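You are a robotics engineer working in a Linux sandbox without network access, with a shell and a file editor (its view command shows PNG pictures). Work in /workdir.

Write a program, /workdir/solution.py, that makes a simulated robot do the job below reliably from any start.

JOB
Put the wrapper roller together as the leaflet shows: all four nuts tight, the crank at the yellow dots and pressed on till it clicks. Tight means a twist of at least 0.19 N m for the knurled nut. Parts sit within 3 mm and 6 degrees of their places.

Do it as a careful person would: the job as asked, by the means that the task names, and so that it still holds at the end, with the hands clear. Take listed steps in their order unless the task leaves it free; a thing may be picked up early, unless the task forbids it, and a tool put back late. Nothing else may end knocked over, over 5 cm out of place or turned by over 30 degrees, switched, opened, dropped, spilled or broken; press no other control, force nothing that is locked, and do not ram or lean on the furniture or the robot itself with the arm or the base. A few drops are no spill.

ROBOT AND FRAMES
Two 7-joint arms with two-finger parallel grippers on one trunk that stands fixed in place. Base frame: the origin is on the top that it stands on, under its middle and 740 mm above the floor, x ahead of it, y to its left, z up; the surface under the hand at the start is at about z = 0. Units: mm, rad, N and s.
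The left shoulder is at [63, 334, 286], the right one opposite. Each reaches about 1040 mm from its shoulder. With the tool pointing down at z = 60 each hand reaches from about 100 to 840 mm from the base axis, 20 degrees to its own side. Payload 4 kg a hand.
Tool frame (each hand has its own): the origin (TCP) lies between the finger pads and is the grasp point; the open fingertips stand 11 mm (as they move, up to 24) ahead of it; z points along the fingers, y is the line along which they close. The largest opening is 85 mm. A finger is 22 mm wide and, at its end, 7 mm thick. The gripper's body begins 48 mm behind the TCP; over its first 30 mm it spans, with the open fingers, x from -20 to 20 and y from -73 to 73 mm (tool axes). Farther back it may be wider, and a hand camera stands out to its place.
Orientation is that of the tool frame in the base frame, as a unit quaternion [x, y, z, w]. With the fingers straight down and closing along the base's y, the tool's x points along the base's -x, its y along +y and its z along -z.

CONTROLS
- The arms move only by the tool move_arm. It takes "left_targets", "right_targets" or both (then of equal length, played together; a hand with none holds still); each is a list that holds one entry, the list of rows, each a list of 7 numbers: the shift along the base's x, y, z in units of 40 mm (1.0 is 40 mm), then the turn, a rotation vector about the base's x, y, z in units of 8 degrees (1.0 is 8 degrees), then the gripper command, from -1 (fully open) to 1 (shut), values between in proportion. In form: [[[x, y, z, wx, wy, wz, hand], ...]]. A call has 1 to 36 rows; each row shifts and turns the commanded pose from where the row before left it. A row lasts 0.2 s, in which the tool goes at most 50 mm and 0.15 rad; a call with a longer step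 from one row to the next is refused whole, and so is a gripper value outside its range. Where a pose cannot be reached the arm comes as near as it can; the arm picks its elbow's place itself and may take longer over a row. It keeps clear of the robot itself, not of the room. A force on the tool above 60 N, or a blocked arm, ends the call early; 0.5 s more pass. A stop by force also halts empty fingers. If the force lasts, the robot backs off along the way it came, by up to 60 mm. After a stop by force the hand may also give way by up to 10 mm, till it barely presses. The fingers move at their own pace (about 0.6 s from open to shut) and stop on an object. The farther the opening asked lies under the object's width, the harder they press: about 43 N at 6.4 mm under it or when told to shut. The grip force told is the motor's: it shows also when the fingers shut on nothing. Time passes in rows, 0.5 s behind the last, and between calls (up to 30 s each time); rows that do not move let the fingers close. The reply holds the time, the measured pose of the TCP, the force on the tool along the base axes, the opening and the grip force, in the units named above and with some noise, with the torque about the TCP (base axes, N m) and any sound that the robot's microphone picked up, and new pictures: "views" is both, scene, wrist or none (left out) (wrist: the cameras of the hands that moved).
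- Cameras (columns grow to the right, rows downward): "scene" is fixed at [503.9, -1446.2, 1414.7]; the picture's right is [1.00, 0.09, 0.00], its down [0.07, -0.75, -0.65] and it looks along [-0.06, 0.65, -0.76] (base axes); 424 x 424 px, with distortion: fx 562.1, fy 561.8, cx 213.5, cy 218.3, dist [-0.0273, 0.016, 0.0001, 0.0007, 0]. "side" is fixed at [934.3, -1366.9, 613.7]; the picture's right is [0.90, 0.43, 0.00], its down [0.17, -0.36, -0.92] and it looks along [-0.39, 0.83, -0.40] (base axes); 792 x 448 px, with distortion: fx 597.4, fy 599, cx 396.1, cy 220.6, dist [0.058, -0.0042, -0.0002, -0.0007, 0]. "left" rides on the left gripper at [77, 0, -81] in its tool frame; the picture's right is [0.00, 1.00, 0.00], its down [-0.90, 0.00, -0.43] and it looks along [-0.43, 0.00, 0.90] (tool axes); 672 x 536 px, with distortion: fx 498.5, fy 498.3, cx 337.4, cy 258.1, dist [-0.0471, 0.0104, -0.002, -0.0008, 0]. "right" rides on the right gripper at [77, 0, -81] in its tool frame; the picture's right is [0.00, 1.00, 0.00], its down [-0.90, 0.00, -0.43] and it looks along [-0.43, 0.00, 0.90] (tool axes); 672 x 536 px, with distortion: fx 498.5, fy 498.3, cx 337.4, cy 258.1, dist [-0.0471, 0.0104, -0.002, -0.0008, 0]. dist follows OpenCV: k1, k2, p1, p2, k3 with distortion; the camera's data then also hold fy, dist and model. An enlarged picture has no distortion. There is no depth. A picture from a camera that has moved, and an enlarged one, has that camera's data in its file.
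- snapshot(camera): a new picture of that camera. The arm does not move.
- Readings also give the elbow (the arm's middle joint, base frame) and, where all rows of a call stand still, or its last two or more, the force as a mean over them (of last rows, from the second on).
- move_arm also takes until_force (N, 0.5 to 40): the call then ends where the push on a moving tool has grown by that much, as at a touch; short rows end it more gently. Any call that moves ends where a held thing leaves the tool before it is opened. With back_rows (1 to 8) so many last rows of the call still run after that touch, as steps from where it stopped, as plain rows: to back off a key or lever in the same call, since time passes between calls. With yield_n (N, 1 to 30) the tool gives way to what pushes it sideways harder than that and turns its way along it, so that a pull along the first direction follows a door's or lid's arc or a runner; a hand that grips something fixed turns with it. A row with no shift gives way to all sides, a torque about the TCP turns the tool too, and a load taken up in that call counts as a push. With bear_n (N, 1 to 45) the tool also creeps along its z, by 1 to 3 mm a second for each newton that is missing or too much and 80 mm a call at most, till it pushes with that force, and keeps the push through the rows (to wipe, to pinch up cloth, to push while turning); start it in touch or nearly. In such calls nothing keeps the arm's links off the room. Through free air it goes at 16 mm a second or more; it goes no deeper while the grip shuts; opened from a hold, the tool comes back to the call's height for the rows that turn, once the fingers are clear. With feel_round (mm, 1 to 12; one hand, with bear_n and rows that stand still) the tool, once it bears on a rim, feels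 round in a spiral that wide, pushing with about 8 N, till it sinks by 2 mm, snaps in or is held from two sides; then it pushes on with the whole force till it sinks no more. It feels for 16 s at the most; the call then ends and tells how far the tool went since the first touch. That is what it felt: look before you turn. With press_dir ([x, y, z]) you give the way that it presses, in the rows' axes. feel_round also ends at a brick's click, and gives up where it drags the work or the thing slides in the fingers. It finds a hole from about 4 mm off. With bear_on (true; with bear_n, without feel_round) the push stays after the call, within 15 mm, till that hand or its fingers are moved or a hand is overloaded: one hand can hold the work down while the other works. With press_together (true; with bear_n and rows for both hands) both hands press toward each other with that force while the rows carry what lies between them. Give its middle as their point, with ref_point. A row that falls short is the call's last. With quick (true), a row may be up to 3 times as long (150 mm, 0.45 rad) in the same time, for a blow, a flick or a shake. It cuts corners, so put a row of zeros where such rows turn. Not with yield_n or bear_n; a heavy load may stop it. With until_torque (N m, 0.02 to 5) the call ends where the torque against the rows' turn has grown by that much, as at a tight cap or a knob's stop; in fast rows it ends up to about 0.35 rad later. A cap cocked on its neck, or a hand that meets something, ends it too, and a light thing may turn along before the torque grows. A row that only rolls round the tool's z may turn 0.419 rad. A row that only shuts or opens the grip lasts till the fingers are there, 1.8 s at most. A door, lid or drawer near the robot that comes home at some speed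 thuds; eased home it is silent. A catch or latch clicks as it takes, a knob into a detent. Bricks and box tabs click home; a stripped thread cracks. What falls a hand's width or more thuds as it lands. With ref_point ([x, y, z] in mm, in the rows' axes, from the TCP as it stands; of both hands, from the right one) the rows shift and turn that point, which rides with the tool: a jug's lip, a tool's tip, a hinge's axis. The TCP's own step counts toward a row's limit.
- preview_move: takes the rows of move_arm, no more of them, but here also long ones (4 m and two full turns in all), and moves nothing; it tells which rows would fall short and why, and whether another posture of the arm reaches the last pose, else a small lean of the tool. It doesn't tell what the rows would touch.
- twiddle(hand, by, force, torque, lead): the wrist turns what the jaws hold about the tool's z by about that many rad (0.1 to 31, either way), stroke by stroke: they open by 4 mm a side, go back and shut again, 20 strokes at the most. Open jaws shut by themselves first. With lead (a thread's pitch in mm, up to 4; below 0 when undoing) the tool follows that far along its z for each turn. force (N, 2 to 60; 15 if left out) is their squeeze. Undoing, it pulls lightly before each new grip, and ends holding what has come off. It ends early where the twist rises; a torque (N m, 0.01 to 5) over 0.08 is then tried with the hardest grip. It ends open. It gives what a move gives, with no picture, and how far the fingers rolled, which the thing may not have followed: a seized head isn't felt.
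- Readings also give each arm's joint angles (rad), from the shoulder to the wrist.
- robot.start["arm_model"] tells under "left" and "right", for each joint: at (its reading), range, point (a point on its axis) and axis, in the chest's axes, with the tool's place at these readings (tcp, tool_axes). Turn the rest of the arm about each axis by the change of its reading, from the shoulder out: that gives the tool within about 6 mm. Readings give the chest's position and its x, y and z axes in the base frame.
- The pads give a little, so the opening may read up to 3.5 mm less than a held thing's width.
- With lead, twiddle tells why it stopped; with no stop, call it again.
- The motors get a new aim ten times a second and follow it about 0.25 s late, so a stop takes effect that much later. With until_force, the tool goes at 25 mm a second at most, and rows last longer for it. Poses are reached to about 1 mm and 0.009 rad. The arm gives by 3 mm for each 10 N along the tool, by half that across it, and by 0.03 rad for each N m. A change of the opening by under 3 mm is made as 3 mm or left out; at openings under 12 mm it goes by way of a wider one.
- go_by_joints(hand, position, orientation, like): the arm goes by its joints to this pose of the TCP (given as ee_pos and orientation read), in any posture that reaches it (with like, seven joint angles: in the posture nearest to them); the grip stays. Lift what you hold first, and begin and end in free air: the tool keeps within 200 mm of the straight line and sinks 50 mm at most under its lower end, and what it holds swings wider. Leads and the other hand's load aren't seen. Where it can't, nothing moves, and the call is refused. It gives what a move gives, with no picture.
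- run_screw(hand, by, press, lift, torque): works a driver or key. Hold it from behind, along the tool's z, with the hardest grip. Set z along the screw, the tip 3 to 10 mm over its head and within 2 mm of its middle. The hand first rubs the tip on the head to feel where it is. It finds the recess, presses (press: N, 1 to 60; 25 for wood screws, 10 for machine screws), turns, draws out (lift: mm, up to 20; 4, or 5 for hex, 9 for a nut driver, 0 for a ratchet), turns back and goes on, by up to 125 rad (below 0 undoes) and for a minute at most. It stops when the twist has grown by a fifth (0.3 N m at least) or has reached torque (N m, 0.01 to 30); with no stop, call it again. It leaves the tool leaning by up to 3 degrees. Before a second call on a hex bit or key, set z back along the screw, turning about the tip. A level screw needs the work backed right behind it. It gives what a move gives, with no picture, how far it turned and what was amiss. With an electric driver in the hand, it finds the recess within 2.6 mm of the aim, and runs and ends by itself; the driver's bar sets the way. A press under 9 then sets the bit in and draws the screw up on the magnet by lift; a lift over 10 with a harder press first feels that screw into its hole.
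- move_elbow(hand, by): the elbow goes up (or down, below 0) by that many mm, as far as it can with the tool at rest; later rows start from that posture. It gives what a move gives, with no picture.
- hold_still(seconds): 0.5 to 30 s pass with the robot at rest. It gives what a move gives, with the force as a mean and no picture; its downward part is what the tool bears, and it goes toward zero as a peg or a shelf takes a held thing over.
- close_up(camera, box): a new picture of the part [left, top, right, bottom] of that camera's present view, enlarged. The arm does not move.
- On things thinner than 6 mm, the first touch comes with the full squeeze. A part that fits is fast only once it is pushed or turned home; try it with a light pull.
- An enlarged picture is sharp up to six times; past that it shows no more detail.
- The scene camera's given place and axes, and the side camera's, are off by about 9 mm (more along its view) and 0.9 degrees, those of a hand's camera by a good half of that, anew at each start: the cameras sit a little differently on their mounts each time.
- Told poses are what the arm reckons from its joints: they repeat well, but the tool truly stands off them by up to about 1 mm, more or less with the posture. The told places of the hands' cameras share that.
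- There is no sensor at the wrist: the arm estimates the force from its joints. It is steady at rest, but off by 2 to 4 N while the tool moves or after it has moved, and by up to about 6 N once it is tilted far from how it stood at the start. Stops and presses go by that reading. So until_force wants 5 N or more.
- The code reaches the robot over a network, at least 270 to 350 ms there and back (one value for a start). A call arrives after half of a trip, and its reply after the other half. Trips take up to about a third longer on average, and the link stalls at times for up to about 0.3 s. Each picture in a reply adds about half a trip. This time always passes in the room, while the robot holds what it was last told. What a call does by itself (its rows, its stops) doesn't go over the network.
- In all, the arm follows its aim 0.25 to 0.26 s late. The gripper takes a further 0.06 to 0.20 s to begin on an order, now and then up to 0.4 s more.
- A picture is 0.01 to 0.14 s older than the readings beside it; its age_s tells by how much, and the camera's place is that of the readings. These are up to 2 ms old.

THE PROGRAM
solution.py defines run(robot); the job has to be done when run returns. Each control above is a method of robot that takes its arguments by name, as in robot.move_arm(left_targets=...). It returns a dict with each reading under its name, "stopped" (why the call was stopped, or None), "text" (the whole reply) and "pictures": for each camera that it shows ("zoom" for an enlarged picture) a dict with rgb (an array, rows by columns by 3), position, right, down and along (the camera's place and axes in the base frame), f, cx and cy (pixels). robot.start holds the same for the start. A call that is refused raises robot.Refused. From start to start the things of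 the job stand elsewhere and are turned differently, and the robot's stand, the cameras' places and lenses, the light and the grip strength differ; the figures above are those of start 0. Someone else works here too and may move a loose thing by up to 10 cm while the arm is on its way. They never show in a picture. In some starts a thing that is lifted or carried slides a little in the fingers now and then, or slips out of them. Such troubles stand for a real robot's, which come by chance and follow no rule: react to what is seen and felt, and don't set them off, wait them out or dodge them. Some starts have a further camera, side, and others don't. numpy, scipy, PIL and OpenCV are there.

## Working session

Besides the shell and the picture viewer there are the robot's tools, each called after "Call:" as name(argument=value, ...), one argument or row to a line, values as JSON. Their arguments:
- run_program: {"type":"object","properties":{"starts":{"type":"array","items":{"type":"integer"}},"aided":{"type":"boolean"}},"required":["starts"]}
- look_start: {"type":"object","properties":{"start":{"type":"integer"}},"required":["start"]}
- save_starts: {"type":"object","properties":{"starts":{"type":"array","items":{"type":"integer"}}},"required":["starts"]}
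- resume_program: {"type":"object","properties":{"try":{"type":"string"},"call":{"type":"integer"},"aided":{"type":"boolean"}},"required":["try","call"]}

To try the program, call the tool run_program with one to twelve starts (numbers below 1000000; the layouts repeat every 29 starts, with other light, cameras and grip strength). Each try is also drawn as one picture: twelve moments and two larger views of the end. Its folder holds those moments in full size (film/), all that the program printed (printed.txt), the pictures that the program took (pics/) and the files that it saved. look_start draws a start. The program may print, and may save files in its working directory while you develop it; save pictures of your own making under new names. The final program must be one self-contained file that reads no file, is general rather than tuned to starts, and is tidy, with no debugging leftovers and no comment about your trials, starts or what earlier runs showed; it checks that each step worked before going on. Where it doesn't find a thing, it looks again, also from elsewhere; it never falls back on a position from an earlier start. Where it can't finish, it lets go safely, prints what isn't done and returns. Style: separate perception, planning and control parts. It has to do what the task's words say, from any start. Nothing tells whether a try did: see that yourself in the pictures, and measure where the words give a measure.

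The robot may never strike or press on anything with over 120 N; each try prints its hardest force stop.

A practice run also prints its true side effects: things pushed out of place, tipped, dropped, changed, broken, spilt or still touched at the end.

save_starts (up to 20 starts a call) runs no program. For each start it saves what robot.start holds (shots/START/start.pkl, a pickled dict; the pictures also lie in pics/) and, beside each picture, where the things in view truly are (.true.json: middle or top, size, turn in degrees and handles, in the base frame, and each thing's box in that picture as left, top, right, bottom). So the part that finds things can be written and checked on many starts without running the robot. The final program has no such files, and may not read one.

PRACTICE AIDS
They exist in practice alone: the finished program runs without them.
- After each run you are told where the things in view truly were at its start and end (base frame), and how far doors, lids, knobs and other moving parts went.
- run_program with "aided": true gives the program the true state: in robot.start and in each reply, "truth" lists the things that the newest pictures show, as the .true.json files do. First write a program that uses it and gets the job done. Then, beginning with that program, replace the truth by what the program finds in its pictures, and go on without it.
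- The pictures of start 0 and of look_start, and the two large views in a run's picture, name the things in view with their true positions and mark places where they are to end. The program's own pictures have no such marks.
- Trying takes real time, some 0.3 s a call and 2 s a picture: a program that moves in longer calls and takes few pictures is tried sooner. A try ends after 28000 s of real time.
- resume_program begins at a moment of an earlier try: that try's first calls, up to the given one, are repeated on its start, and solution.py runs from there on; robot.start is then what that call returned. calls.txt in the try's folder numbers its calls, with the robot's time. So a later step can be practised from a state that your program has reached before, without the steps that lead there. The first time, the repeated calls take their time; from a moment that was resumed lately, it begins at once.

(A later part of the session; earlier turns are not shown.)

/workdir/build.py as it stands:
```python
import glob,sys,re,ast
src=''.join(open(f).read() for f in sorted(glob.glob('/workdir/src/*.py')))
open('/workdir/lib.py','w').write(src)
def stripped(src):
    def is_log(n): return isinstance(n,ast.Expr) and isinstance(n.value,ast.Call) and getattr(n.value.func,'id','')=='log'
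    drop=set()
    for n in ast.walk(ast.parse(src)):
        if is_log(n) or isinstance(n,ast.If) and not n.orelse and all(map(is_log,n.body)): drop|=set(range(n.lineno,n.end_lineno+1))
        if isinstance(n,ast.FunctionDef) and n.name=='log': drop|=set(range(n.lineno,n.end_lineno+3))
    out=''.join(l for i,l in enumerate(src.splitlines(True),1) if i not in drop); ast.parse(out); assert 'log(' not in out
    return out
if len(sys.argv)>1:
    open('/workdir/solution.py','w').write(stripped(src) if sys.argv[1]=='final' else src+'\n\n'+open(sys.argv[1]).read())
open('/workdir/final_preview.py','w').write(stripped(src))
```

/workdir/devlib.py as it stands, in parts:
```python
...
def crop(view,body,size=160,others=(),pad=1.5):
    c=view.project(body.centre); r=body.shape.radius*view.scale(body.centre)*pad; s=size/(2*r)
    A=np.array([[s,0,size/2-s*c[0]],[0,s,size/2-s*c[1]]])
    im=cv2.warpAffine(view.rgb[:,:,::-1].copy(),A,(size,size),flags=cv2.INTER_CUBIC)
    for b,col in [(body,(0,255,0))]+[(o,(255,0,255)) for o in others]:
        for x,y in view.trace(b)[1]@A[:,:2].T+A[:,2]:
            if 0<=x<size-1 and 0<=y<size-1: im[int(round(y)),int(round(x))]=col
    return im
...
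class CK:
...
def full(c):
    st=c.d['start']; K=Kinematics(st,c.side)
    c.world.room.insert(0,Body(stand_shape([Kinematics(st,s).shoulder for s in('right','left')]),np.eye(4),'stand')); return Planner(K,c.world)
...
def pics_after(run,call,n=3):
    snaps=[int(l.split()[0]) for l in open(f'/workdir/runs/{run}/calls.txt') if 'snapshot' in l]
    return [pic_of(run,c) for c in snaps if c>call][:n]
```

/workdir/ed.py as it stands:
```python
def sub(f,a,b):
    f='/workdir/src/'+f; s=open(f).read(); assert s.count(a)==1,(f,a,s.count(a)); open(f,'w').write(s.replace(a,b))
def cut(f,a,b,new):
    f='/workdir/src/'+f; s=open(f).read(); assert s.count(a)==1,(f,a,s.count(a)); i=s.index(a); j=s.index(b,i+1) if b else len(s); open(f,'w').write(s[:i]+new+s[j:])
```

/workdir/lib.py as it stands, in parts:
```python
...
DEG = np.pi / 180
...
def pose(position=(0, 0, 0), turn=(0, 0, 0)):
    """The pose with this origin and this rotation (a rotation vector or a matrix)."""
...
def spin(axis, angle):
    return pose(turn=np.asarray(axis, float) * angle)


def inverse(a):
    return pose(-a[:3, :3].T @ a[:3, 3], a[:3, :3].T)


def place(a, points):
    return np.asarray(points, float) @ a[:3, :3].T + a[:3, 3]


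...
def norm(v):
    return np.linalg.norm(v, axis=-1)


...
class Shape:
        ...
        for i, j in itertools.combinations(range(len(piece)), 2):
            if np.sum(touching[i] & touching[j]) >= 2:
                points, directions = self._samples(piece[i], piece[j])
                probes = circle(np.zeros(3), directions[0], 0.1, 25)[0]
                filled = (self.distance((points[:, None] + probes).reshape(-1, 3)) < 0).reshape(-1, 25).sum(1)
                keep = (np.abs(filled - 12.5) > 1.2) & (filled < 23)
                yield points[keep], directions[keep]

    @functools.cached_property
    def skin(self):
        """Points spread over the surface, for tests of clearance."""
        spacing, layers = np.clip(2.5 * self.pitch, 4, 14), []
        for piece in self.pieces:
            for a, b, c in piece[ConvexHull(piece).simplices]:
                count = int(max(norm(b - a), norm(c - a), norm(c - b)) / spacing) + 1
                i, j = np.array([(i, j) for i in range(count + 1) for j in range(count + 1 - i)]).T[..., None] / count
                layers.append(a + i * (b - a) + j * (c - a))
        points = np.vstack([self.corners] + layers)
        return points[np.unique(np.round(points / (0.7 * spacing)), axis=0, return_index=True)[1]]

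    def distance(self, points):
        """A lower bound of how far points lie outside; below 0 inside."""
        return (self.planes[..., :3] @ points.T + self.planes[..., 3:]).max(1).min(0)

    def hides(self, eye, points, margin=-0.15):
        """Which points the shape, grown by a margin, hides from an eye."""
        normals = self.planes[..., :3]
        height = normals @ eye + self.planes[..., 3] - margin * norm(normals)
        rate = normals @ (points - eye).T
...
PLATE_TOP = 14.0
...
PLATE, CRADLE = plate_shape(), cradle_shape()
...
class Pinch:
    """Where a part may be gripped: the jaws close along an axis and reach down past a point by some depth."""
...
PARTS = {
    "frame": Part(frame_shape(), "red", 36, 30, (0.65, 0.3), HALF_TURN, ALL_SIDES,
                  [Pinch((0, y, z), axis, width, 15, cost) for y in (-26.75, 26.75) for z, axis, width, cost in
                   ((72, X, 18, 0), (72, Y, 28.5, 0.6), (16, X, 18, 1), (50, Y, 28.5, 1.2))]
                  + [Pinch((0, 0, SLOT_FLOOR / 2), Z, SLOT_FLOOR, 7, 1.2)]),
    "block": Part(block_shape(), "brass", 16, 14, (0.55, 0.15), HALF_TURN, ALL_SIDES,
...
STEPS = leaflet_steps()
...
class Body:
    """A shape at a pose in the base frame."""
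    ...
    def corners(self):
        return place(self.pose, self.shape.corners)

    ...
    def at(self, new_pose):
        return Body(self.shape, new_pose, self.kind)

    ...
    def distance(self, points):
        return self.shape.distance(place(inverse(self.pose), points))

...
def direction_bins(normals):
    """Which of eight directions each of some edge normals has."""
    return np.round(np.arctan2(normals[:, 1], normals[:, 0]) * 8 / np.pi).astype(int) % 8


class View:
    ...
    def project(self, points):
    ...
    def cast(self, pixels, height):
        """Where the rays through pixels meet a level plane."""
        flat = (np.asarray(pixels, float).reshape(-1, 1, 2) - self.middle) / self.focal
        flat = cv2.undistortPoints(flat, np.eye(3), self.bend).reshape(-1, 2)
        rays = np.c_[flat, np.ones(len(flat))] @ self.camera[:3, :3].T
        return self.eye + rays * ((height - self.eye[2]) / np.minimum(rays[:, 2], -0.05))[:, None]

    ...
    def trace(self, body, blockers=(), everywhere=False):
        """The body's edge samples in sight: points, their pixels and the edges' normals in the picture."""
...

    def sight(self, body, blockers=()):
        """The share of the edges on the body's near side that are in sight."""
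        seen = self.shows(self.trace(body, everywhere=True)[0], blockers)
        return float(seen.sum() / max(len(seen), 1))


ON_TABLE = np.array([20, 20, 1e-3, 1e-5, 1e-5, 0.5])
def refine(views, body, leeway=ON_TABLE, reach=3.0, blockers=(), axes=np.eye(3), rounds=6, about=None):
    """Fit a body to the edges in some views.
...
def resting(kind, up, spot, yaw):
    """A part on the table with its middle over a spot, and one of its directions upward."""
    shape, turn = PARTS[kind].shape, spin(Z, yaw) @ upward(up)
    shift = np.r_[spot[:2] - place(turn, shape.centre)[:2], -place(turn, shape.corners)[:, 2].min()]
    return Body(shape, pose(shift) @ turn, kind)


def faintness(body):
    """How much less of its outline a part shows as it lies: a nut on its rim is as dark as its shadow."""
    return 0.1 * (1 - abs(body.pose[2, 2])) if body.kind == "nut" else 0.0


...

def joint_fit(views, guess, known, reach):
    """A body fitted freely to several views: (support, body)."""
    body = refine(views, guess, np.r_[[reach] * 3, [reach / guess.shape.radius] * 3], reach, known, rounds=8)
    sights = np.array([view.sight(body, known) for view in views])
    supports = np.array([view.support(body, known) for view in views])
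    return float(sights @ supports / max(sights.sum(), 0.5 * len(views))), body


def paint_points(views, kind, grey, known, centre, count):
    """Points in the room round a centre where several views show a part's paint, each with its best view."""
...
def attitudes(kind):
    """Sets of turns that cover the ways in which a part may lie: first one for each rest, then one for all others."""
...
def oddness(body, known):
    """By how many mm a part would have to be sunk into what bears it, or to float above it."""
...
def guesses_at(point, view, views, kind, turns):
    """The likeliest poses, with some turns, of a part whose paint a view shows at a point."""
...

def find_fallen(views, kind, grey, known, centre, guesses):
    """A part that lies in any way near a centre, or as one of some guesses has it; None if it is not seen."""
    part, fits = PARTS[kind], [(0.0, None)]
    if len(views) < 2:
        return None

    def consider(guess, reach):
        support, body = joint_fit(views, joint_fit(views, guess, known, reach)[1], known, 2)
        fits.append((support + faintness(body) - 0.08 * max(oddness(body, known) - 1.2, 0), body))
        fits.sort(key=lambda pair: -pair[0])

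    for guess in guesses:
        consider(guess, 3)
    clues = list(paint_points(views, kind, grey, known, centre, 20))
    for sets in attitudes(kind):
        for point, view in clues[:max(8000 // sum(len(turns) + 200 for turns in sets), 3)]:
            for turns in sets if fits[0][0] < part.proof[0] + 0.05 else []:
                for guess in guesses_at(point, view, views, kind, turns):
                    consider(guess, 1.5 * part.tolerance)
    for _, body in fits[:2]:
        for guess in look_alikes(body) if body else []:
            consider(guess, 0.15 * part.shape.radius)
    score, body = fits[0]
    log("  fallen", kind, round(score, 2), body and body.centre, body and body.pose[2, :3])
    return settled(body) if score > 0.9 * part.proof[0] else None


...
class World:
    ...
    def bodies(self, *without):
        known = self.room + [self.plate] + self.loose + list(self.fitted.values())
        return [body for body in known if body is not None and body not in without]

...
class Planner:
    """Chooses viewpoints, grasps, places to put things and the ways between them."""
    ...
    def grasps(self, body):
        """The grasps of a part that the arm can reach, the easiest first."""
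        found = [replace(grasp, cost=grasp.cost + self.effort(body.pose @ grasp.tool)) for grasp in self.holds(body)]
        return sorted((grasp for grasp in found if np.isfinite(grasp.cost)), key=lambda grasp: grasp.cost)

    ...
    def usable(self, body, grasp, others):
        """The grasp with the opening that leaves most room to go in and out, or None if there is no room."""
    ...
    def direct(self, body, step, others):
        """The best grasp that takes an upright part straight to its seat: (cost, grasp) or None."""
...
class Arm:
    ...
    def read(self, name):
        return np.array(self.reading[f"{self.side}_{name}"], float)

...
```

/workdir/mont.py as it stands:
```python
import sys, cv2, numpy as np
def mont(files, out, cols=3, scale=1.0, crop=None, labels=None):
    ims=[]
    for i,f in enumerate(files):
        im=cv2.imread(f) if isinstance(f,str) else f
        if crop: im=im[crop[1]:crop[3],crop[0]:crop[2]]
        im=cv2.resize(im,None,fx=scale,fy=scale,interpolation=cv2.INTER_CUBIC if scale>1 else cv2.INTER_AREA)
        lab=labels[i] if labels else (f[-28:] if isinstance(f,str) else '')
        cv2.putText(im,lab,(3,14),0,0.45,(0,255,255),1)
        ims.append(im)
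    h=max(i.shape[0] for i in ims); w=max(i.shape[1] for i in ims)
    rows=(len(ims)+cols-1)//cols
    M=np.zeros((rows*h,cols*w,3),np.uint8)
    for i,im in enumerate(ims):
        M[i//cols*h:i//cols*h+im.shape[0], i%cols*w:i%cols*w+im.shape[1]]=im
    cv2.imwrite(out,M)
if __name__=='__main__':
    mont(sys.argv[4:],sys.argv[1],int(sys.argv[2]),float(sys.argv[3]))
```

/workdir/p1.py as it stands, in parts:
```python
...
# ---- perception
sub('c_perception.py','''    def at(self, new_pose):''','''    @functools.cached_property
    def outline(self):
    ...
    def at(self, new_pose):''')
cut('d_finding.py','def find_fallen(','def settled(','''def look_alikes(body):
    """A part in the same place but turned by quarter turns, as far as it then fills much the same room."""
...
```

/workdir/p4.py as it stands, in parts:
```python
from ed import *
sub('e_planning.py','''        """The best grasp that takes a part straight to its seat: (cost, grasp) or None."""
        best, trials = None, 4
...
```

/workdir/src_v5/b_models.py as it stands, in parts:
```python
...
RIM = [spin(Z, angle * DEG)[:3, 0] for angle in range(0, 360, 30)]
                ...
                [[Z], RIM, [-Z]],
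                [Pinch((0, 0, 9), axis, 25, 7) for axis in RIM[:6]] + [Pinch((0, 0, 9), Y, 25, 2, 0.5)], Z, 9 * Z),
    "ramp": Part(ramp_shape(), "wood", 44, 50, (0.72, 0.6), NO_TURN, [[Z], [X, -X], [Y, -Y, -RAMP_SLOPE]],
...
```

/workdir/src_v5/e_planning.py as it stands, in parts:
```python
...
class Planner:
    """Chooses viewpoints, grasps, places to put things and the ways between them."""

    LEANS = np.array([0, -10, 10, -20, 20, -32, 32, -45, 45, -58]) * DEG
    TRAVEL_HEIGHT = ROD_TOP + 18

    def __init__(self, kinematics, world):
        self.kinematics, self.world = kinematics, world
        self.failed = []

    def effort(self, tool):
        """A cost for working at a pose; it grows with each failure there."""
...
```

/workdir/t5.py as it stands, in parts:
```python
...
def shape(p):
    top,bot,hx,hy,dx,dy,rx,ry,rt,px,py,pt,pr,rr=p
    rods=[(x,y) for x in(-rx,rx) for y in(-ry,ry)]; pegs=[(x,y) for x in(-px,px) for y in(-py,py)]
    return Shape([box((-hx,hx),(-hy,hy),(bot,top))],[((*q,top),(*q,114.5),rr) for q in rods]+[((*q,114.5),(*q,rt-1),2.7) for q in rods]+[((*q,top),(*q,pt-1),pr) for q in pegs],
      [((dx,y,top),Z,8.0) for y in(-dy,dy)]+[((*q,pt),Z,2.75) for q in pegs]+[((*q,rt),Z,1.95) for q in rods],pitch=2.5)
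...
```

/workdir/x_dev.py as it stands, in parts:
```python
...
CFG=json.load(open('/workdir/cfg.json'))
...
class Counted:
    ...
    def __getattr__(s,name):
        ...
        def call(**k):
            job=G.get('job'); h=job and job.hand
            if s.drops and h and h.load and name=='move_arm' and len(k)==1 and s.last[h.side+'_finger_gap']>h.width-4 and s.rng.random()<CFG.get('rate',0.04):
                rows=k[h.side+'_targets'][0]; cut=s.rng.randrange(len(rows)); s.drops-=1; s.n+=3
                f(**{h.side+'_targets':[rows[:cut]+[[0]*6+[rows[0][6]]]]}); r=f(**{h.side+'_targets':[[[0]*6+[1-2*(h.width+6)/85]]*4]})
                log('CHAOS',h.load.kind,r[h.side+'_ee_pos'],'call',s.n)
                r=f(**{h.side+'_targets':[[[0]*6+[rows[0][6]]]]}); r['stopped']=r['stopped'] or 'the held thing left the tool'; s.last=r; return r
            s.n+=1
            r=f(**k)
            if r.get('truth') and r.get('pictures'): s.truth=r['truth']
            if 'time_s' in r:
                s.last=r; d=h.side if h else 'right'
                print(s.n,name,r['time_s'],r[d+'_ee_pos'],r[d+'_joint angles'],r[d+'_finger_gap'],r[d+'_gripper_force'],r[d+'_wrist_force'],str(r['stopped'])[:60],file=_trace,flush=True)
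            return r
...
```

```bash
cd /workdir && export OMP_NUM_THREADS=1 OPENBLAS_NUM_THREADS=1 && cat > e_tmp.py <<'E'
from ed import *
sub('d_finding.py','''    """How much less of its outline a part shows as it lies: a nut on its rim is as dark as its shadow."""
    return 0.1 * (1 - abs(body.pose[2, 2])) if body.kind == "nut" else 0.0
''','''    """How much less of its outline a part shows as it lies: a nut is as dark as the plate, and its rim as its shadow."""
    if body.kind != "nut":
        return 0.0
    return 0.15 if abs(body.corners[:, 2].min() - PLATE_TOP) < 0.05 else 0.1 * (1 - abs(body.pose[2, 2]))
''')
sub('d_finding.py','''def joint_fit(views, guess, known, reach):
    """A body fitted freely to several views: (support, body)."""
    body = refine(views, guess, np.r_[[reach] * 3, [reach / guess.shape.radius] * 3], reach, known, rounds=8)
''','''def joint_fit(views, guess, known, reach, level=False):
    """A body fitted to several views, freely or on its level: (support, body)."""
    leeway = ON_TABLE if level else np.r_[[reach] * 3, [reach / guess.shape.radius] * 3]
    body = refine(views, guess, leeway, reach, known, rounds=8)
''')
sub('d_finding.py','''def find_fallen(views''','''def resting_nuts(views, clues, known, centre):
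    """The likeliest poses of a nut at rest, by its edges alone: on the table near some clues, or on the plate."""
    plate = next(body for body in known if body.shape is PLATE)
    spots = place(plate.pose, [(x, y, PLATE_TOP) for x in range(-88, 89, 22) for y in range(-66, 67, 22)])
    spots = [*spots[norm(spots - centre) < 160], *(point * (1, 1, 0) for point, _ in clues if point[2] < 30)]
    shifts = np.array([(x, y, 0) for x in np.arange(-12, 12.1, 1.2) for y in np.arange(-12, 12.1, 1.2)])
    found = []
    for spot in spots:
        near = [body for body in known if body.distance(spot[None] + 40 * Z)[0] < 110]
        if min([body.distance(spot[None] + 8 * Z)[0] for body in near], default=9) > 2:
            for up, yaw in [(Z, 0), (-Z, 0)] + [(X, yaw * DEG) for yaw in range(0, 360, 20)]:
                body = resting("nut", up, spot, yaw)
                body = body.at(pose(spot[2] * Z) @ body.pose)
                hits = np.vstack([view.hits(body, shifts, near) for view in views])
                scores = hits.sum(0) / max(len(hits), 150)
                found.append((-scores.max(), len(found), body.at(pose(shifts[scores.argmax()]) @ body.pose)))
    return itertools.islice((body for _, _, body in sorted(found) if oddness(body, known) < 2.5), 10)


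def find_fallen(views''')
cut('d_finding.py','''    def consider(guess, reach):''','''    for _, body in fits[:2]:''','''    def consider(guess, reach, level=False):
        support, body = joint_fit(views, joint_fit(views, guess, known, reach, level)[1], known, 2, level)
        fits.append((support + faintness(body) - 0.08 * max(oddness(body, known) - 1.2, 0), body))
        fits.sort(key=lambda pair: -pair[0])

    def unsure():
        return fits[0][0] < part.proof[0] + 0.05

    for guess in guesses:
        consider(guess, 3)
    clues = list(paint_points(views, kind, grey, known, centre, 20))
    for sets in attitudes(kind):
        for point, view in clues[:max(8000 // sum(len(turns) + 200 for turns in sets), 3)]:
            for turns in sets if unsure() else []:
                for guess in guesses_at(point, view, views, kind, turns):
                    consider(guess, 1.5 * part.tolerance)
    for guess in resting_nuts(views, clues, known, centre) if kind == "nut" and unsure() else []:
        consider(guess, 2, level=True)
''')
sub('c_perception.py','''    def sight(self, body''','''    @functools.cached_property
    def near_maps(self):
        maps = np.array([cv2.dilate(m, np.ones((3, 3))) for m in self.edge_maps])
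        return maps - 0.6 * maps.mean(0)

    def hits(self, body, shifts, blockers):
        """How well each of a small body's edge samples in sight lies on an edge, after each of some shifts."""
        _, pixels, normals = self.trace(body, blockers)
        moved = pixels[::2, None] + self.project(body.centre + shifts) - self.project(body.centre)
        columns, rows = np.clip(np.round(moved).astype(int), 0, self.size - 1).transpose(2, 0, 1)
        return self.near_maps[direction_bins(normals[::2])[:, None], rows, columns]

    def sight(self, body''')
E
cat ed.py; python3 e_tmp.py && python3 build.py && grep -n "def find_fallen" -A34 src/d_finding.py | tail -14; cat > t28.py <<'E'
from devlib import *
import lib,time,sys
lib.log=print
if sys.argv[1]=='0':
    c=CK('041_start29/ck_e509.pkl'); P=full(c); known=c.world.bodies()
    for ns in ((669,673,677,681),(656,660,665)):
        t0=time.time(); b=find_fallen([c.view(f'runs/044_start29/pics/{n}_right.png') for n in ns],'nut',c.grey,known,c.world.plate.centre,[]); print(time.time()-t0)
    c.world.loose.append(b); print(place(inverse(c.world.plate.pose),b.centre))
    o=c.world.bodies(b); print(P.direct(b,STEPS[11],o)); print([(round(g.cost,2)) for g in P.grasps(b) if P.usable(b,g,o)])
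else:
    for R,e in (('041_start36',550),('030_start1003',486),('032_start2008',422),('041_start29',509)):
        c=CK(f'{R}/ck_e{e}.pkl'); full(c); vs=[c.view(f) for f in pics_after(R,e)]; t0=time.time()
        spot=np.mean([v.cast(v.middle,35)[0] for v in vs],0)*(1,1,0)
        find_fallen(vs,'nut',c.grey,c.world.bodies(),spot,[]); print(time.time()-t0)
E
timeout 400 python3 t28.py 0 > o0 2>&1 & timeout 400 python3 t28.py 1 > o1 2>&1; wait; cat o0 o1
```

```text
def sub(f,a,b):
    f='/workdir/src/'+f; s=open(f).read(); assert s.count(a)==1,(f,a,s.count(a)); open(f,'w').write(s.replace(a,b))
def cut(f,a,b,new):
    f='/workdir/src/'+f; s=open(f).read(); assert s.count(a)==1,(f,a,s.count(a)); i=s.index(a); j=s.index(b,i+1) if b else len(s); open(f,'w').write(s[:i]+new+s[j:])
233-                    consider(guess, 1.5 * part.tolerance)
234-    for guess in resting_nuts(views, clues, known, centre) if kind == "nut" and unsure() else []:
235-        consider(guess, 2, level=True)
236-    for _, body in fits[:2]:
237-        for guess in look_alikes(body) if body else []:
238-            consider(guess, 0.15 * part.shape.radius)
239-    score, body = fits[0]
240-    log("  fallen", kind, round(score, 2), body and body.centre, body and body.pose[2, :3])
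241-    return settled(body) if score > 0.9 * part.proof[0] else None
242-
243-
244-def settled(body):
245-    """A part's measured pose, tidied: a round part turned its usual way up, one on the table laid flat."""
246-    part = PARTS[body.kind]
  fallen nut 0.57 [ 433.59 -308.82   20.94] [ 0. -0.  1.]
51.807111501693726
  fallen nut 0.63 [ 433.99 -308.22   20.94] [0. 0. 1.]
41.540273904800415
[49.65  9.83 20.85]
None
[]
  fallen nut 0.54 [ 452.72 -508.05   11.8 ] [ 1.   -0.    0.07]
26.09056568145752
  fallen nut 0.73 [ 467.09 -421.11   12.5 ] [ 1. -0. -0.]
32.10067582130432
  fallen nut 0.68 [ 411.85 -465.29    6.3 ] [-0.07 -0.1   0.99]
30.065871000289917
  fallen nut 0.4 [ 431.1  -332.23  124.82] [-0.62  0.69  0.37]
43.11527967453003
```

```bash
cd /workdir && export OMP_NUM_THREADS=1 OPENBLAS_NUM_THREADS=1 && cat > e_tmp.py <<'E'
from ed import *
sub('d_finding.py','''    spots = place(plate.pose, [(x, y, PLATE_TOP) for x in range(-88, 89, 22) for y in range(-66, 67, 22)])
''','''    spots = place(plate.pose, [(x, y, 0) for x in range(-88, 89, 22) for y in range(-66, 67, 22)])
    spots[:, 2] = PLATE_TOP
''')
E
python3 e_tmp.py; python3 build.py; cat > t29.py <<'E'
from devlib import *
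import lib,time,sys
R,e='041_start36',550
c=CK(f'{R}/ck_e{e}.pkl'); full(c); vs=[c.view(f) for f in pics_after(R,e)]; t0=time.time(); known=c.world.bodies()
spot=np.mean([v.cast(v.middle,35)[0] for v in vs],0)*(1,1,0)
clues=list(paint_points(vs,'nut',c.grey,known,spot,20)); print(spot,np.array([p for p,_ in clues])[:6])
for g in resting_nuts(vs,clues,known,spot):
    s,b=joint_fit(vs,g,known,2,True); s2,b2=joint_fit(vs,b,known,2,True); print(g.centre,g.pose[2,:3],g.pose[:3,2],round(s,2),round(s2,2),b2.centre,b2.pose[:3,2],oddness(b2,known))
print(time.time()-t0)
E
timeout 300 python3 t29.py
```

```text
[ 459.33 -506.82    0.  ] [[ 452.08 -509.57   16.25]
 [ 452.08 -502.82   27.5 ]
 [ 452.08 -507.32    5.  ]
 [ 449.83 -505.07   38.75]
 [ 449.83 -498.32   16.25]
 [ 445.33 -367.82   97.25]]
[ 458.08 -508.82    6.85] [0. 0. 1.] [0. 0. 1.] 0.49 0.5 [ 457.57 -508.13    6.85] [0. 0. 1.] 1.0254992899858255e-06
[ 458.23 -509.12    6.85] [0. 0. 1.] [0. 0. 1.] 0.49 0.5 [ 457.57 -508.13    6.85] [0. 0. 1.] 1.0061748048649679e-06
[ 458.08 -508.52    6.85] [0. 0. 1.] [0. 0. 1.] 0.5 0.5 [ 457.55 -508.13    6.85] [0. 0. 1.] 1.1690908521392586e-06
[ 458.08 -509.57    6.85] [0. 0. 1.] [0. 0. 1.] 0.5 0.49 [ 457.57 -508.14    6.85] [0. 0. 1.] 8.432023424555045e-07
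[ 457.93 -508.07    6.85] [0. 0. 1.] [0. 0. 1.] 0.5 0.5 [ 457.57 -508.13    6.85] [0. 0. 1.] 1.098344418903275e-06
[ 458.23 -508.07    6.85] [0. 0. 1.] [0. 0. 1.] 0.49 0.5 [ 457.58 -508.12    6.85] [0. 0. 1.] 1.135248022143077e-06
[ 457.93 -509.27    6.85] [ 0.  0. -1.] [-0.  0. -1.] 0.46 0.47 [ 458.09 -508.49    6.85] [-0.  0. -1.] 4.899420193993365e-07
[ 458.08 -509.72    6.85] [ 0.  0. -1.] [-0.  0. -1.] 0.47 0.46 [ 458.15 -508.65    6.85] [-0.  0. -1.] 5.634852549007974e-07
[ 458.08 -509.57    6.85] [ 0.  0. -1.] [-0.  0. -1.] 0.47 0.46 [ 458.15 -508.62    6.85] [-0.  0. -1.] 6.510386985070227e-07
[ 458.08 -508.82    6.85] [ 0.  0. -1.] [-0.  0. -1.] 0.47 0.46 [ 458.06 -508.32    6.85] [-0.  0. -1.] 3.631025400352428e-07
3.4573402404785156
```

```bash
cd /workdir && export OMP_NUM_THREADS=1 OPENBLAS_NUM_THREADS=1 && cat > e_tmp.py <<'E'
from ed import *
sub('d_finding.py','''    return itertools.islice((body for _, _, body in sorted(found) if oddness(body, known) < 2.5), 10)
''','''    best = []
    for _, _, body in sorted(found):
        if len(best) < 14 and all(norm(body.corners - other.corners).max() > 4 for other in best) and oddness(body, known) < 2.5:
            best.append(body)
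    return best
''')
E
python3 e_tmp.py; python3 build.py; cat >> t29.py <<'E'
b=resting('nut',X,np.array([457.5,-507.5,0]),0)
bs=resting_nuts(vs,clues,known,spot); rim=max((joint_fit(vs,g,known,2,True) for g in bs if abs(g.pose[2,2])<.1),key=lambda p:p[0])[1]
mont([crop(v,bs[0],260,others=[rim],pad=2.2) for v in vs],'v/a.png',3,1)
E
timeout 300 python3 t29.py
```

```text
[ 459.33 -506.82    0.  ] [[ 452.08 -509.57   16.25]
 [ 452.08 -502.82   27.5 ]
 [ 452.08 -507.32    5.  ]
 [ 449.83 -505.07   38.75]
 [ 449.83 -498.32   16.25]
 [ 445.33 -367.82   97.25]]
[ 458.08 -508.82    6.85] [0. 0. 1.] [0. 0. 1.] 0.49 0.5 [ 457.57 -508.13    6.85] [0. 0. 1.] 1.0254992899858255e-06
[ 457.93 -509.27    6.85] [ 0.  0. -1.] [-0.  0. -1.] 0.46 0.47 [ 458.09 -508.49    6.85] [-0.  0. -1.] 4.899420193993365e-07
[ 459.43 -503.27   12.5 ] [1. 0. 0.] [-0.5  -0.87  0.  ] 0.54 0.54 [ 459.89 -503.83   12.5 ] [-0.51 -0.86  0.  ] 2.0367464905746147e-06
[ 458.08 -507.17   12.5 ] [1. 0. 0.] [0.5  0.87 0.  ] 0.56 0.56 [ 457.71 -507.52   12.5 ] [0.51 0.86 0.  ] 1.8574513820368566e-06
[ 450.88 -507.62   12.5 ] [1. 0. 0.] [-0.94  0.34  0.  ] 0.3 0.33 [ 451.08 -505.23   12.5 ] [-0.89  0.45  0.  ] 4.00807152800553e-07
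[ 447.43 -506.87   12.5 ] [1. 0. 0.] [ 0.94 -0.34  0.  ] 0.26 0.3 [ 448.34 -507.87   12.5 ] [ 0.98 -0.22  0.  ] 7.248000386539388e-07
[ 453.43 -508.07   12.5 ] [1. 0. 0.] [-1.  0.  0.] 0.49 0.48 [ 452.7  -507.91   12.5 ] [-0.99  0.1  -0.  ] 1.4736794007319531e-07
[ 461.68 -515.72   12.5 ] [1. 0. 0.] [-0.77  0.64  0.  ] 0.24 0.24 [ 461.36 -515.53   12.5 ] [-0.71  0.7   0.  ] 3.151112082377949e-08
[ 461.68 -513.17   12.5 ] [1. 0. 0.] [ 0.77 -0.64  0.  ] 0.32 0.31 [ 461.3  -512.29   12.5 ] [ 0.79 -0.62 -0.  ] 4.5959314221022396e-07
[ 449.68 -507.62   12.5 ] [1. 0. 0.] [ 1. -0.  0.] 0.38 0.37 [ 448.37 -507.24   12.5 ] [ 0.99 -0.15  0.  ] 5.361893240518611e-07
[ 459.13 -514.07   12.5 ] [1. 0. 0.] [-0.5   0.87  0.  ] 0.31 0.32 [ 460.01 -512.99   12.5 ] [-0.61  0.8   0.  ] 3.099648147042444e-07
[ 457.03 -510.32   12.5 ] [1. 0. 0.] [ 0.77 -0.64  0.  ] 0.32 0.32 [ 457.43 -510.09   12.5 ] [ 0.76 -0.65  0.  ] 1.211431275294217e-07
[ 459.28 -504.77   12.5 ] [1. 0. 0.] [0.17 0.98 0.  ] 0.39 0.39 [ 459.25 -505.27   12.5 ] [0.22 0.98 0.  ] 4.103171296065966e-07
[ 459.28 -509.72   12.5 ] [1. 0. 0.] [ 0.5  -0.87  0.  ] 0.31 0.34 [ 458.39 -510.     12.5 ] [ 0.49 -0.87  0.  ] 2.7499105215156305e-08
3.8697915077209473
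```

View /workdir/v/a.png

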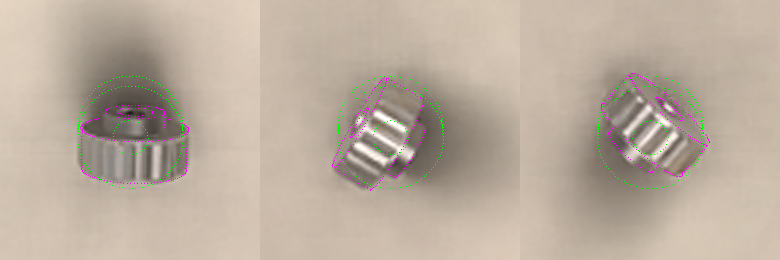

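```bash
cd /workdir && export OMP_NUM_THREADS=1 OPENBLAS_NUM_THREADS=1 && cat t14.py | head -20; timeout 200 python3 t14.py 030 032 033 041 2>&1 | tail -60; cat t17.py; grep -n "def hand_shape" -B22 -A18 src/b_models.py
```

```text
from devlib import *
import re,sys,os
for d in sorted(sum([glob.glob(f'runs/{r}_start*') for r in sys.argv[1:]],[])):
    if not os.path.exists(d+'/ck_0.pkl') or 1000<=int(d.split('start')[1])<3000: continue
    c=CK(d[5:]+'/ck_0.pkl'); L=open(d+'/log.txt').read().split('\n'); inv=inverse(c.world.plate.pose)
    for i,l in enumerate(L):
        if 'slipped' in l:
            ck=re.search(r'CHECKPOINT (\w+)',L[i+1]).group(1); e=pickle.load(open(f'{d}/ck_{ck}.pkl','rb')); t=place(inv,e['hands'][e['side']]['aim'][:3,3])
            out=''
            for m in L[i+2:]:
                if m.startswith(('STEP','LOST','  pick')): break
                g=re.match(r'  fallen ([a-z ]+) ([\d.]+) \[(.*?)\] \[(.*?)\]',m)
                if g: out=f"{g.group(2)} at {place(inv,np.array(g.group(3).split(),float)).round()} up {np.array(g.group(4).split(),float).round(1)}"
            print(d[5:],l.split()[2],'tool',t.round(),out)
030_start0 frame tool [ 35.  16. 231.] 0.72 at [ 34. -21.  30.] up [1.  0.2 0. ]
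030_start11 frame tool [128. -78. 229.] 0.48 at [153.  -5.  45.] up [ 0.1 -1.   0.2]
030_start5 nut tool [267. -31.  80.] 0.91 at [263. -62.   4.] up [-0.2  0.   1. ]
030_start8 crank tool [308. 222.  86.] 0.67 at [303. 213.  11.] up [0. 1. 0.]
030_start9 bar tool [-120.  100.  174.] 0.88 at [-171.  120.    6.] up [-0. -0. -1.]
030_start9 ramp tool [121.  79. 212.] 0.28 at [ 58. 138. 104.] up [ 1.  -0.2 -0. ]
030_start9 ramp tool [-277.   16.  204.] 0.87 at [-332.  -38.   21.] up [-0. -1. -0.]
032_start0 frame tool [-128.  -92.  198.] 0.81 at [-130.  -83.   44.] up [-0.  0.  1.]
032_start0 crank tool [190.  70. 111.] 0.6 at [224.  93.  10.] up [0. 1. 0.]
032_start11 block tool [-227.   66.   89.] 0.64 at [-288.  115.   13.] up [ 1.  0. -0.]
032_start11 ramp tool [-230.  157.   78.] 0.94 at [-241.  143.   30.] up [ 0. -0.  1.]
032_start28 block tool [347. 220.  67.] 0.74 at [347. 218.  17.] up [0. 0. 1.]
032_start28 crank tool [257. 218.  56.] 0.74 at [263. 205.  10.] up [-0.  1. -0.]
032_start5 block tool [-42.  47. 183.] 0.72 at [-79.  67.  31.] up [0. 1. 0.]
032_start5 ramp tool [  1. -66. 165.] 0.97 at [   7. -161.   16.] up [ 0.   0.5 -0.9]
032_start9 block tool [-33.  -5. 183.] 0.55 at [18. 29. 30.] up [ 0.  0. -1.]
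033_start19 bar tool [-109.   50.  173.] 0.87 at [-159.   63.    7.] up [-0. -0. -1.]
033_start19 bar tool [-178.   76.  170.] 0.9 at [-216.   86.    8.] up [0. 0. 1.]
033_start19 bar tool [-144.   79.  166.] 0.85 at [-102.   90.   21.] up [-1.   0.3  0.1]
033_start26 block tool [ 223. -112.   66.] 0.82 at [ 220. -107.   16.] up [0. 0. 1.]
033_start26 ramp tool [-150.  121.  157.] 0.94 at [-175.  115.   29.] up [0. 0. 1.]
033_start50 block tool [271. -63.  66.] 0.82 at [256. -50.  16.] up [0. 0. 1.]
041_start29 nut tool [-69.  34. 170.] 0.37 at [-104.   64.   24.] up [-0.7  0.7  0.2]
041_start30 frame tool [215.  26. 113.] 0.86 at [203.   9.  44.] up [-0. -0.  1.]
041_start30 bar tool [206.  -3.  91.] 0.88 at [232. -46.   6.] up [-0.  0.  1.]
041_start32 crank tool [183.  68. 126.] 0.69 at [209.  82.  11.] up [-0.  1. -0.]
041_start34 nut tool [-107.  205.   72.] 0.78 at [-202.  223.    9.] up [-0.2 -0.   1. ]
041_start34 ramp tool [-218.  121.   78.] 0.97 at [-217.  113.   30.] up [ 0. -0.  1.]
041_start36 nut tool [185.  35. 130.] 0.86 at [271.  60.   7.] up [ 0.  0. -1.]
041_start37 block tool [ 66. -52. 183.] 0.71 at [ -90. -167.   16.] up [-0.  0.  1.]
041_start40 frame tool [ 86.  31. 140.] 0.88 at [86.  0. 59.] up [ 0. -0.  1.]
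041_start40 nut tool [347. -98.  54.] 0.94 at [344. -99.   8.] up [-0.1  0.2  1. ]
041_start43 drive tool [  5.  92. 176.] 0.75 at [  5. 130.  34.] up [0.  0.8 0.6]
041_start43 crank tool [169.  45. 172.] 0.68 at [348.  59.  11.] up [ 0.  1. -0.]
041_start48 block tool [234. 104.  67.] 0.76 at [222. 108.  16.] up [-0. -0.  1.]
041_start48 block tool [182. 116. 117.] 0.74 at [241. 140.  13.] up [-1. -0.  0.]
041_start48 bar tool [ 64. -26. 171.] 0.7 at [ 91. -77.  18.] up [-0.  0. -1.]
from t15 import *
for seed in map(int,sys.argv[1:]):
    s,step,P,W,b,xy,up=case(seed); o=W.bodies(b); t0=time.time()
    L=Planner(Kinematics(pickle.load(open(f'/workdir/shots/{s}/start.pkl','rb')),'left'),W)
    print(seed,step.name,xy,up.round(1),'left',next(L.regrasps(b,o),None) is not None,round(time.time()-t0),flush=True)
219-                   for pad in mirrored(box((-10.3, 11.7), ys, (-26.9, 10.6)), Y)], pitch=0.7)
220-
221-
222-def tip_reach(opening):
223-    """How far the fingertips stand ahead of the TCP."""
224-    return np.sqrt(57.5 ** 2 - (opening / 2 - 5.7) ** 2) - 33.0
225-
226-
227-@functools.cache
228-def finger_shape(opening):
229-    """The fingers and their linkages in the tool frame, at an opening in whole mm."""
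230-    face, tip = opening / 2, tip_reach(opening)
231-    knuckle = 62 + 11 * np.sqrt(opening / FULL_OPENING)
232-    finger = [box((-11, 11), (face, face + 7.5), (tip - 38, tip)),
233-              box((-11, 11), (face + 7.5, face + 13.5), (tip - 40, tip - 5)),
234-              prism((-19.5, 19.5), [(face + 1.5, tip - 41), (face + 13, tip - 39), (20, -80), (7, -78)]),
235-              prism((-13.5, 13.5), [(face + 13, tip - 38), (face + 28, tip - 44), (face + 32, tip - 51),
236-                                    (knuckle, -73), (knuckle, -92), (30, -92)])]
237-    return Shape([piece for part in finger for piece in mirrored(part, Y)], pitch=12)
238-
239-
240-@functools.cache
241:def hand_shape(opening):
242-    """The whole gripper with its camera and the wrist."""
243-    body = [box((-20, 20), (-22, 22), (-80, -50)), box((-26, 26), (-44, 44), (-120, -75)),
244-            box((35, 97), (-14, 14), (-125, -76)), box((-60, -35), (-16, 16), (-122, -78)),
245-            box((25, 74), (-49, 49), (-170, -132))]
246-    return Shape(finger_shape(opening).pieces + body, [(-92 * Z, -145 * Z, 39), (-145 * Z, -355 * Z, 48)], pitch=12)
247-
248-
249-def stand_shape(shoulders):
250-    """The robot's fixed parts: the post in its middle, the arms' columns and the room about their shoulders."""
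251-    return Shape([box((-108, 70), (-30, 30), (80, 122))],
252-                 [((0, 0, 0), (0, 0, 85), 53), ((-4, 0, 110), (-200, 0, 820), 23)]
253-                 + [((x, y, 0), (x, y, z), 50) for x, y, z in shoulders]
254-                 + [((x, y, z - 30), (x, y, z + 200), 75) for x, y, z in shoulders], pitch=12)
```

```bash
cd /workdir && export OMP_NUM_THREADS=1 OPENBLAS_NUM_THREADS=1 && cat > t30.py <<'E'
from devlib import *
import lib,time,sys
c=CK('041_start29/ck_e509.pkl'); P=full(c); W=c.world; pl=W.plate.pose
if sys.argv[1]=='1':
    Planner.LEANS=np.array([0,-10,10,-20,20,-32,32,-45,45,-52,-58,-65,-71])*DEG
    PARTS['nut'].pinches=[Pinch((0,0,9),spin(Z,a*DEG)[:3,0],25,7) for a in range(0,180,15)]
t0=time.time()
for y in (42,28,14,0,-14,-28):
    row=''
    for x in (-58,-45,-30,0,30,45,58):
        b=Body(PARTS['nut'].shape,pl@pose((x,y,PLATE_TOP)),'nut'); o=W.bodies()
        if oddness(b,o)>1.5: row+='   . '; continue
        g=next((g for g in P.grasps(b) if P.usable(b,g,o)),None)
        row+=f'{np.arccos(-(b.pose@g.tool)[2,2])/DEG:4.0f} ' if g else '   X '
    print(y,'\t',row,flush=True)
print(time.time()-t0)
E
timeout 560 python3 t30.py 0 > o0 2>&1 & timeout 560 python3 t30.py 1 > o1 2>&1; wait; cat o0 o1
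```

```text
42 	    X   20   32    0   32   20    X 
28 	    X    X   45   20   45    X    X 
14 	    X    X    X   45    X    X    X 
0 	    X    X    X    X    X    X    X 
-14 	    X    X    X    X    X    X    X 
-28 	    X    X   45    X    X    X    X 
192.28052353858948
42 	   58   20   32    0   32   20   58 
28 	    X    X   32   20   32    X    X 
14 	    X    X    X   45   52    X    X 
0 	    X    X    X    X    X    X    X 
-14 	    X    X    X   52   71    X    X 
-28 	    X   65   45   71   71    X    X 
348.0828287601471
```

```bash
cd /workdir && export OMP_NUM_THREADS=1 OPENBLAS_NUM_THREADS=1 && cat > e_tmp.py <<'E'
from ed import *
sub('e_planning.py','-45, 45, -58]) * DEG','-45, 45, -52, -58, -65, -71]) * DEG')
sub('b_models.py','''[Pinch((0, 0, 9), axis, 25, 7) for axis in RIM[:6]] + [Pinch((0, 0, 9), Y, 25, 2, 0.5)], Z, 9 * Z),''',
'''[Pinch((0, 0, 9), spin(Z, a * DEG)[:3, 0], 25, 7) for a in range(0, 180, 15)] + [Pinch((0, 0, 9), Y, 25, 2, 0.5)],
                Z, 9 * Z),''')
s=open('x_dev.py').read()
s=s.replace("s.rng.random()<CFG.get('rate',0.04):","s.rng.random()<CFG.get('rate',0.04)*np.minimum(norm(np.array(k[h.side+'_targets'][0])[:,:3])*2,1).sum():")
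open('x_dev.py','w').write(s)
E
python3 e_tmp.py; python3 build.py x_dev.py; sed -n 146,185p src/b_models.py; echo '{"chaos":4,"rate":0.015}' > cfg.json
```

```text
RAMP_SLOPE = unit([0, RAMP_LOW - RAMP_HIGH, 40])
PARTS = {
    "frame": Part(frame_shape(), "red", 36, 30, (0.65, 0.3), HALF_TURN, ALL_SIDES,
                  [Pinch((0, y, z), axis, width, 15, cost) for y in (-26.75, 26.75) for z, axis, width, cost in
                   ((72, X, 18, 0), (72, Y, 28.5, 0.6), (16, X, 18, 1), (50, Y, 28.5, 1.2))]
                  + [Pinch((0, 0, SLOT_FLOOR / 2), Z, SLOT_FLOOR, 7, 1.2)]),
    "block": Part(block_shape(), "brass", 16, 14, (0.55, 0.15), HALF_TURN, ALL_SIDES,
                  [Pinch((0, 0, BLOCK_HEIGHT / 2), axis, width, 1.5, cost)
                   for axis, width, cost in ((X, 26, 0), (Y, 33, 1), (Z, BLOCK_HEIGHT, 1.5))]),
    "bar": Part(bar_shape(), "black", 18, 35, (0.66, 0.15),
                HALF_TURN + [pose(BAR_HEIGHT * Z, np.pi * Y) @ turn for turn in HALF_TURN], [[Z, -Z], [X, -X]],
                [Pinch((0, y, 6), X, 18, 4) for y in (-30, 0, 30)]
                + [Pinch((0, y, 6), Z, BAR_HEIGHT, -2.5, abs(y) / 50) for y in (-25, 0, 25)]),
    "nut": Part(nut_shape(), "hole", 4.5, 7, (0.64, 0.02), [spin(Z, a * DEG) for a in range(0, 360, 30)],
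                [[Z], RIM, [-Z]],
                [Pinch((0, 0, 9), spin(Z, a * DEG)[:3, 0], 25, 7) for a in range(0, 180, 15)] + [Pinch((0, 0, 9), Y, 25, 2, 0.5)],
                Z, 9 * Z),
    "ramp": Part(ramp_shape(), "wood", 44, 50, (0.72, 0.6), NO_TURN, [[Z], [X, -X], [Y, -Y, -RAMP_SLOPE]],
                 [Pinch((x, 0, RAMP_LOW), Y, 40, 7, abs(x) / 50) for x in (0, -20, 20)]
                 + [Pinch((x, y, z), axis, width, 0, 1.5 + abs(x) / 100) for x in (0, -25, 25, -45, 45) for y, z, axis, width in
                    ((0, 18, Y, 40), (16, 27.5, Z, 55), (0, RAMP_HIGH / 2, Z, RAMP_HIGH))]),
    "drive roller": roller_part(SHAFT_END, "brass"),
    "pressure roller": roller_part(100, "blue"),
    "crank": Part(crank_shape(), "black", 18, 16, (0.58, 0.25), [spin(X, -np.pi / 2), spin(X, np.pi / 2)], [[Y, -Y]],
                  [Pinch((35, 0, -CRANK_THROW), Z, 20, 8), Pinch((50, 0, -CRANK_THROW), Y, 20, 8),
                   Pinch((50, 0, -CRANK_THROW), Z, 20, 8, 1.5)],
                  mark=np.array([42, 0, -CRANK_THROW])),
}


@dataclass(eq=False)
class Step:
    """One part going to its seat on the plate.

    It comes from one way, and meets its guides (earlier steps, or else the plate) at entry mm from
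    where it is let go; that is its seat, shifted by the release.
    """
    name: str
    kind: str
    seat: np.ndarray
```

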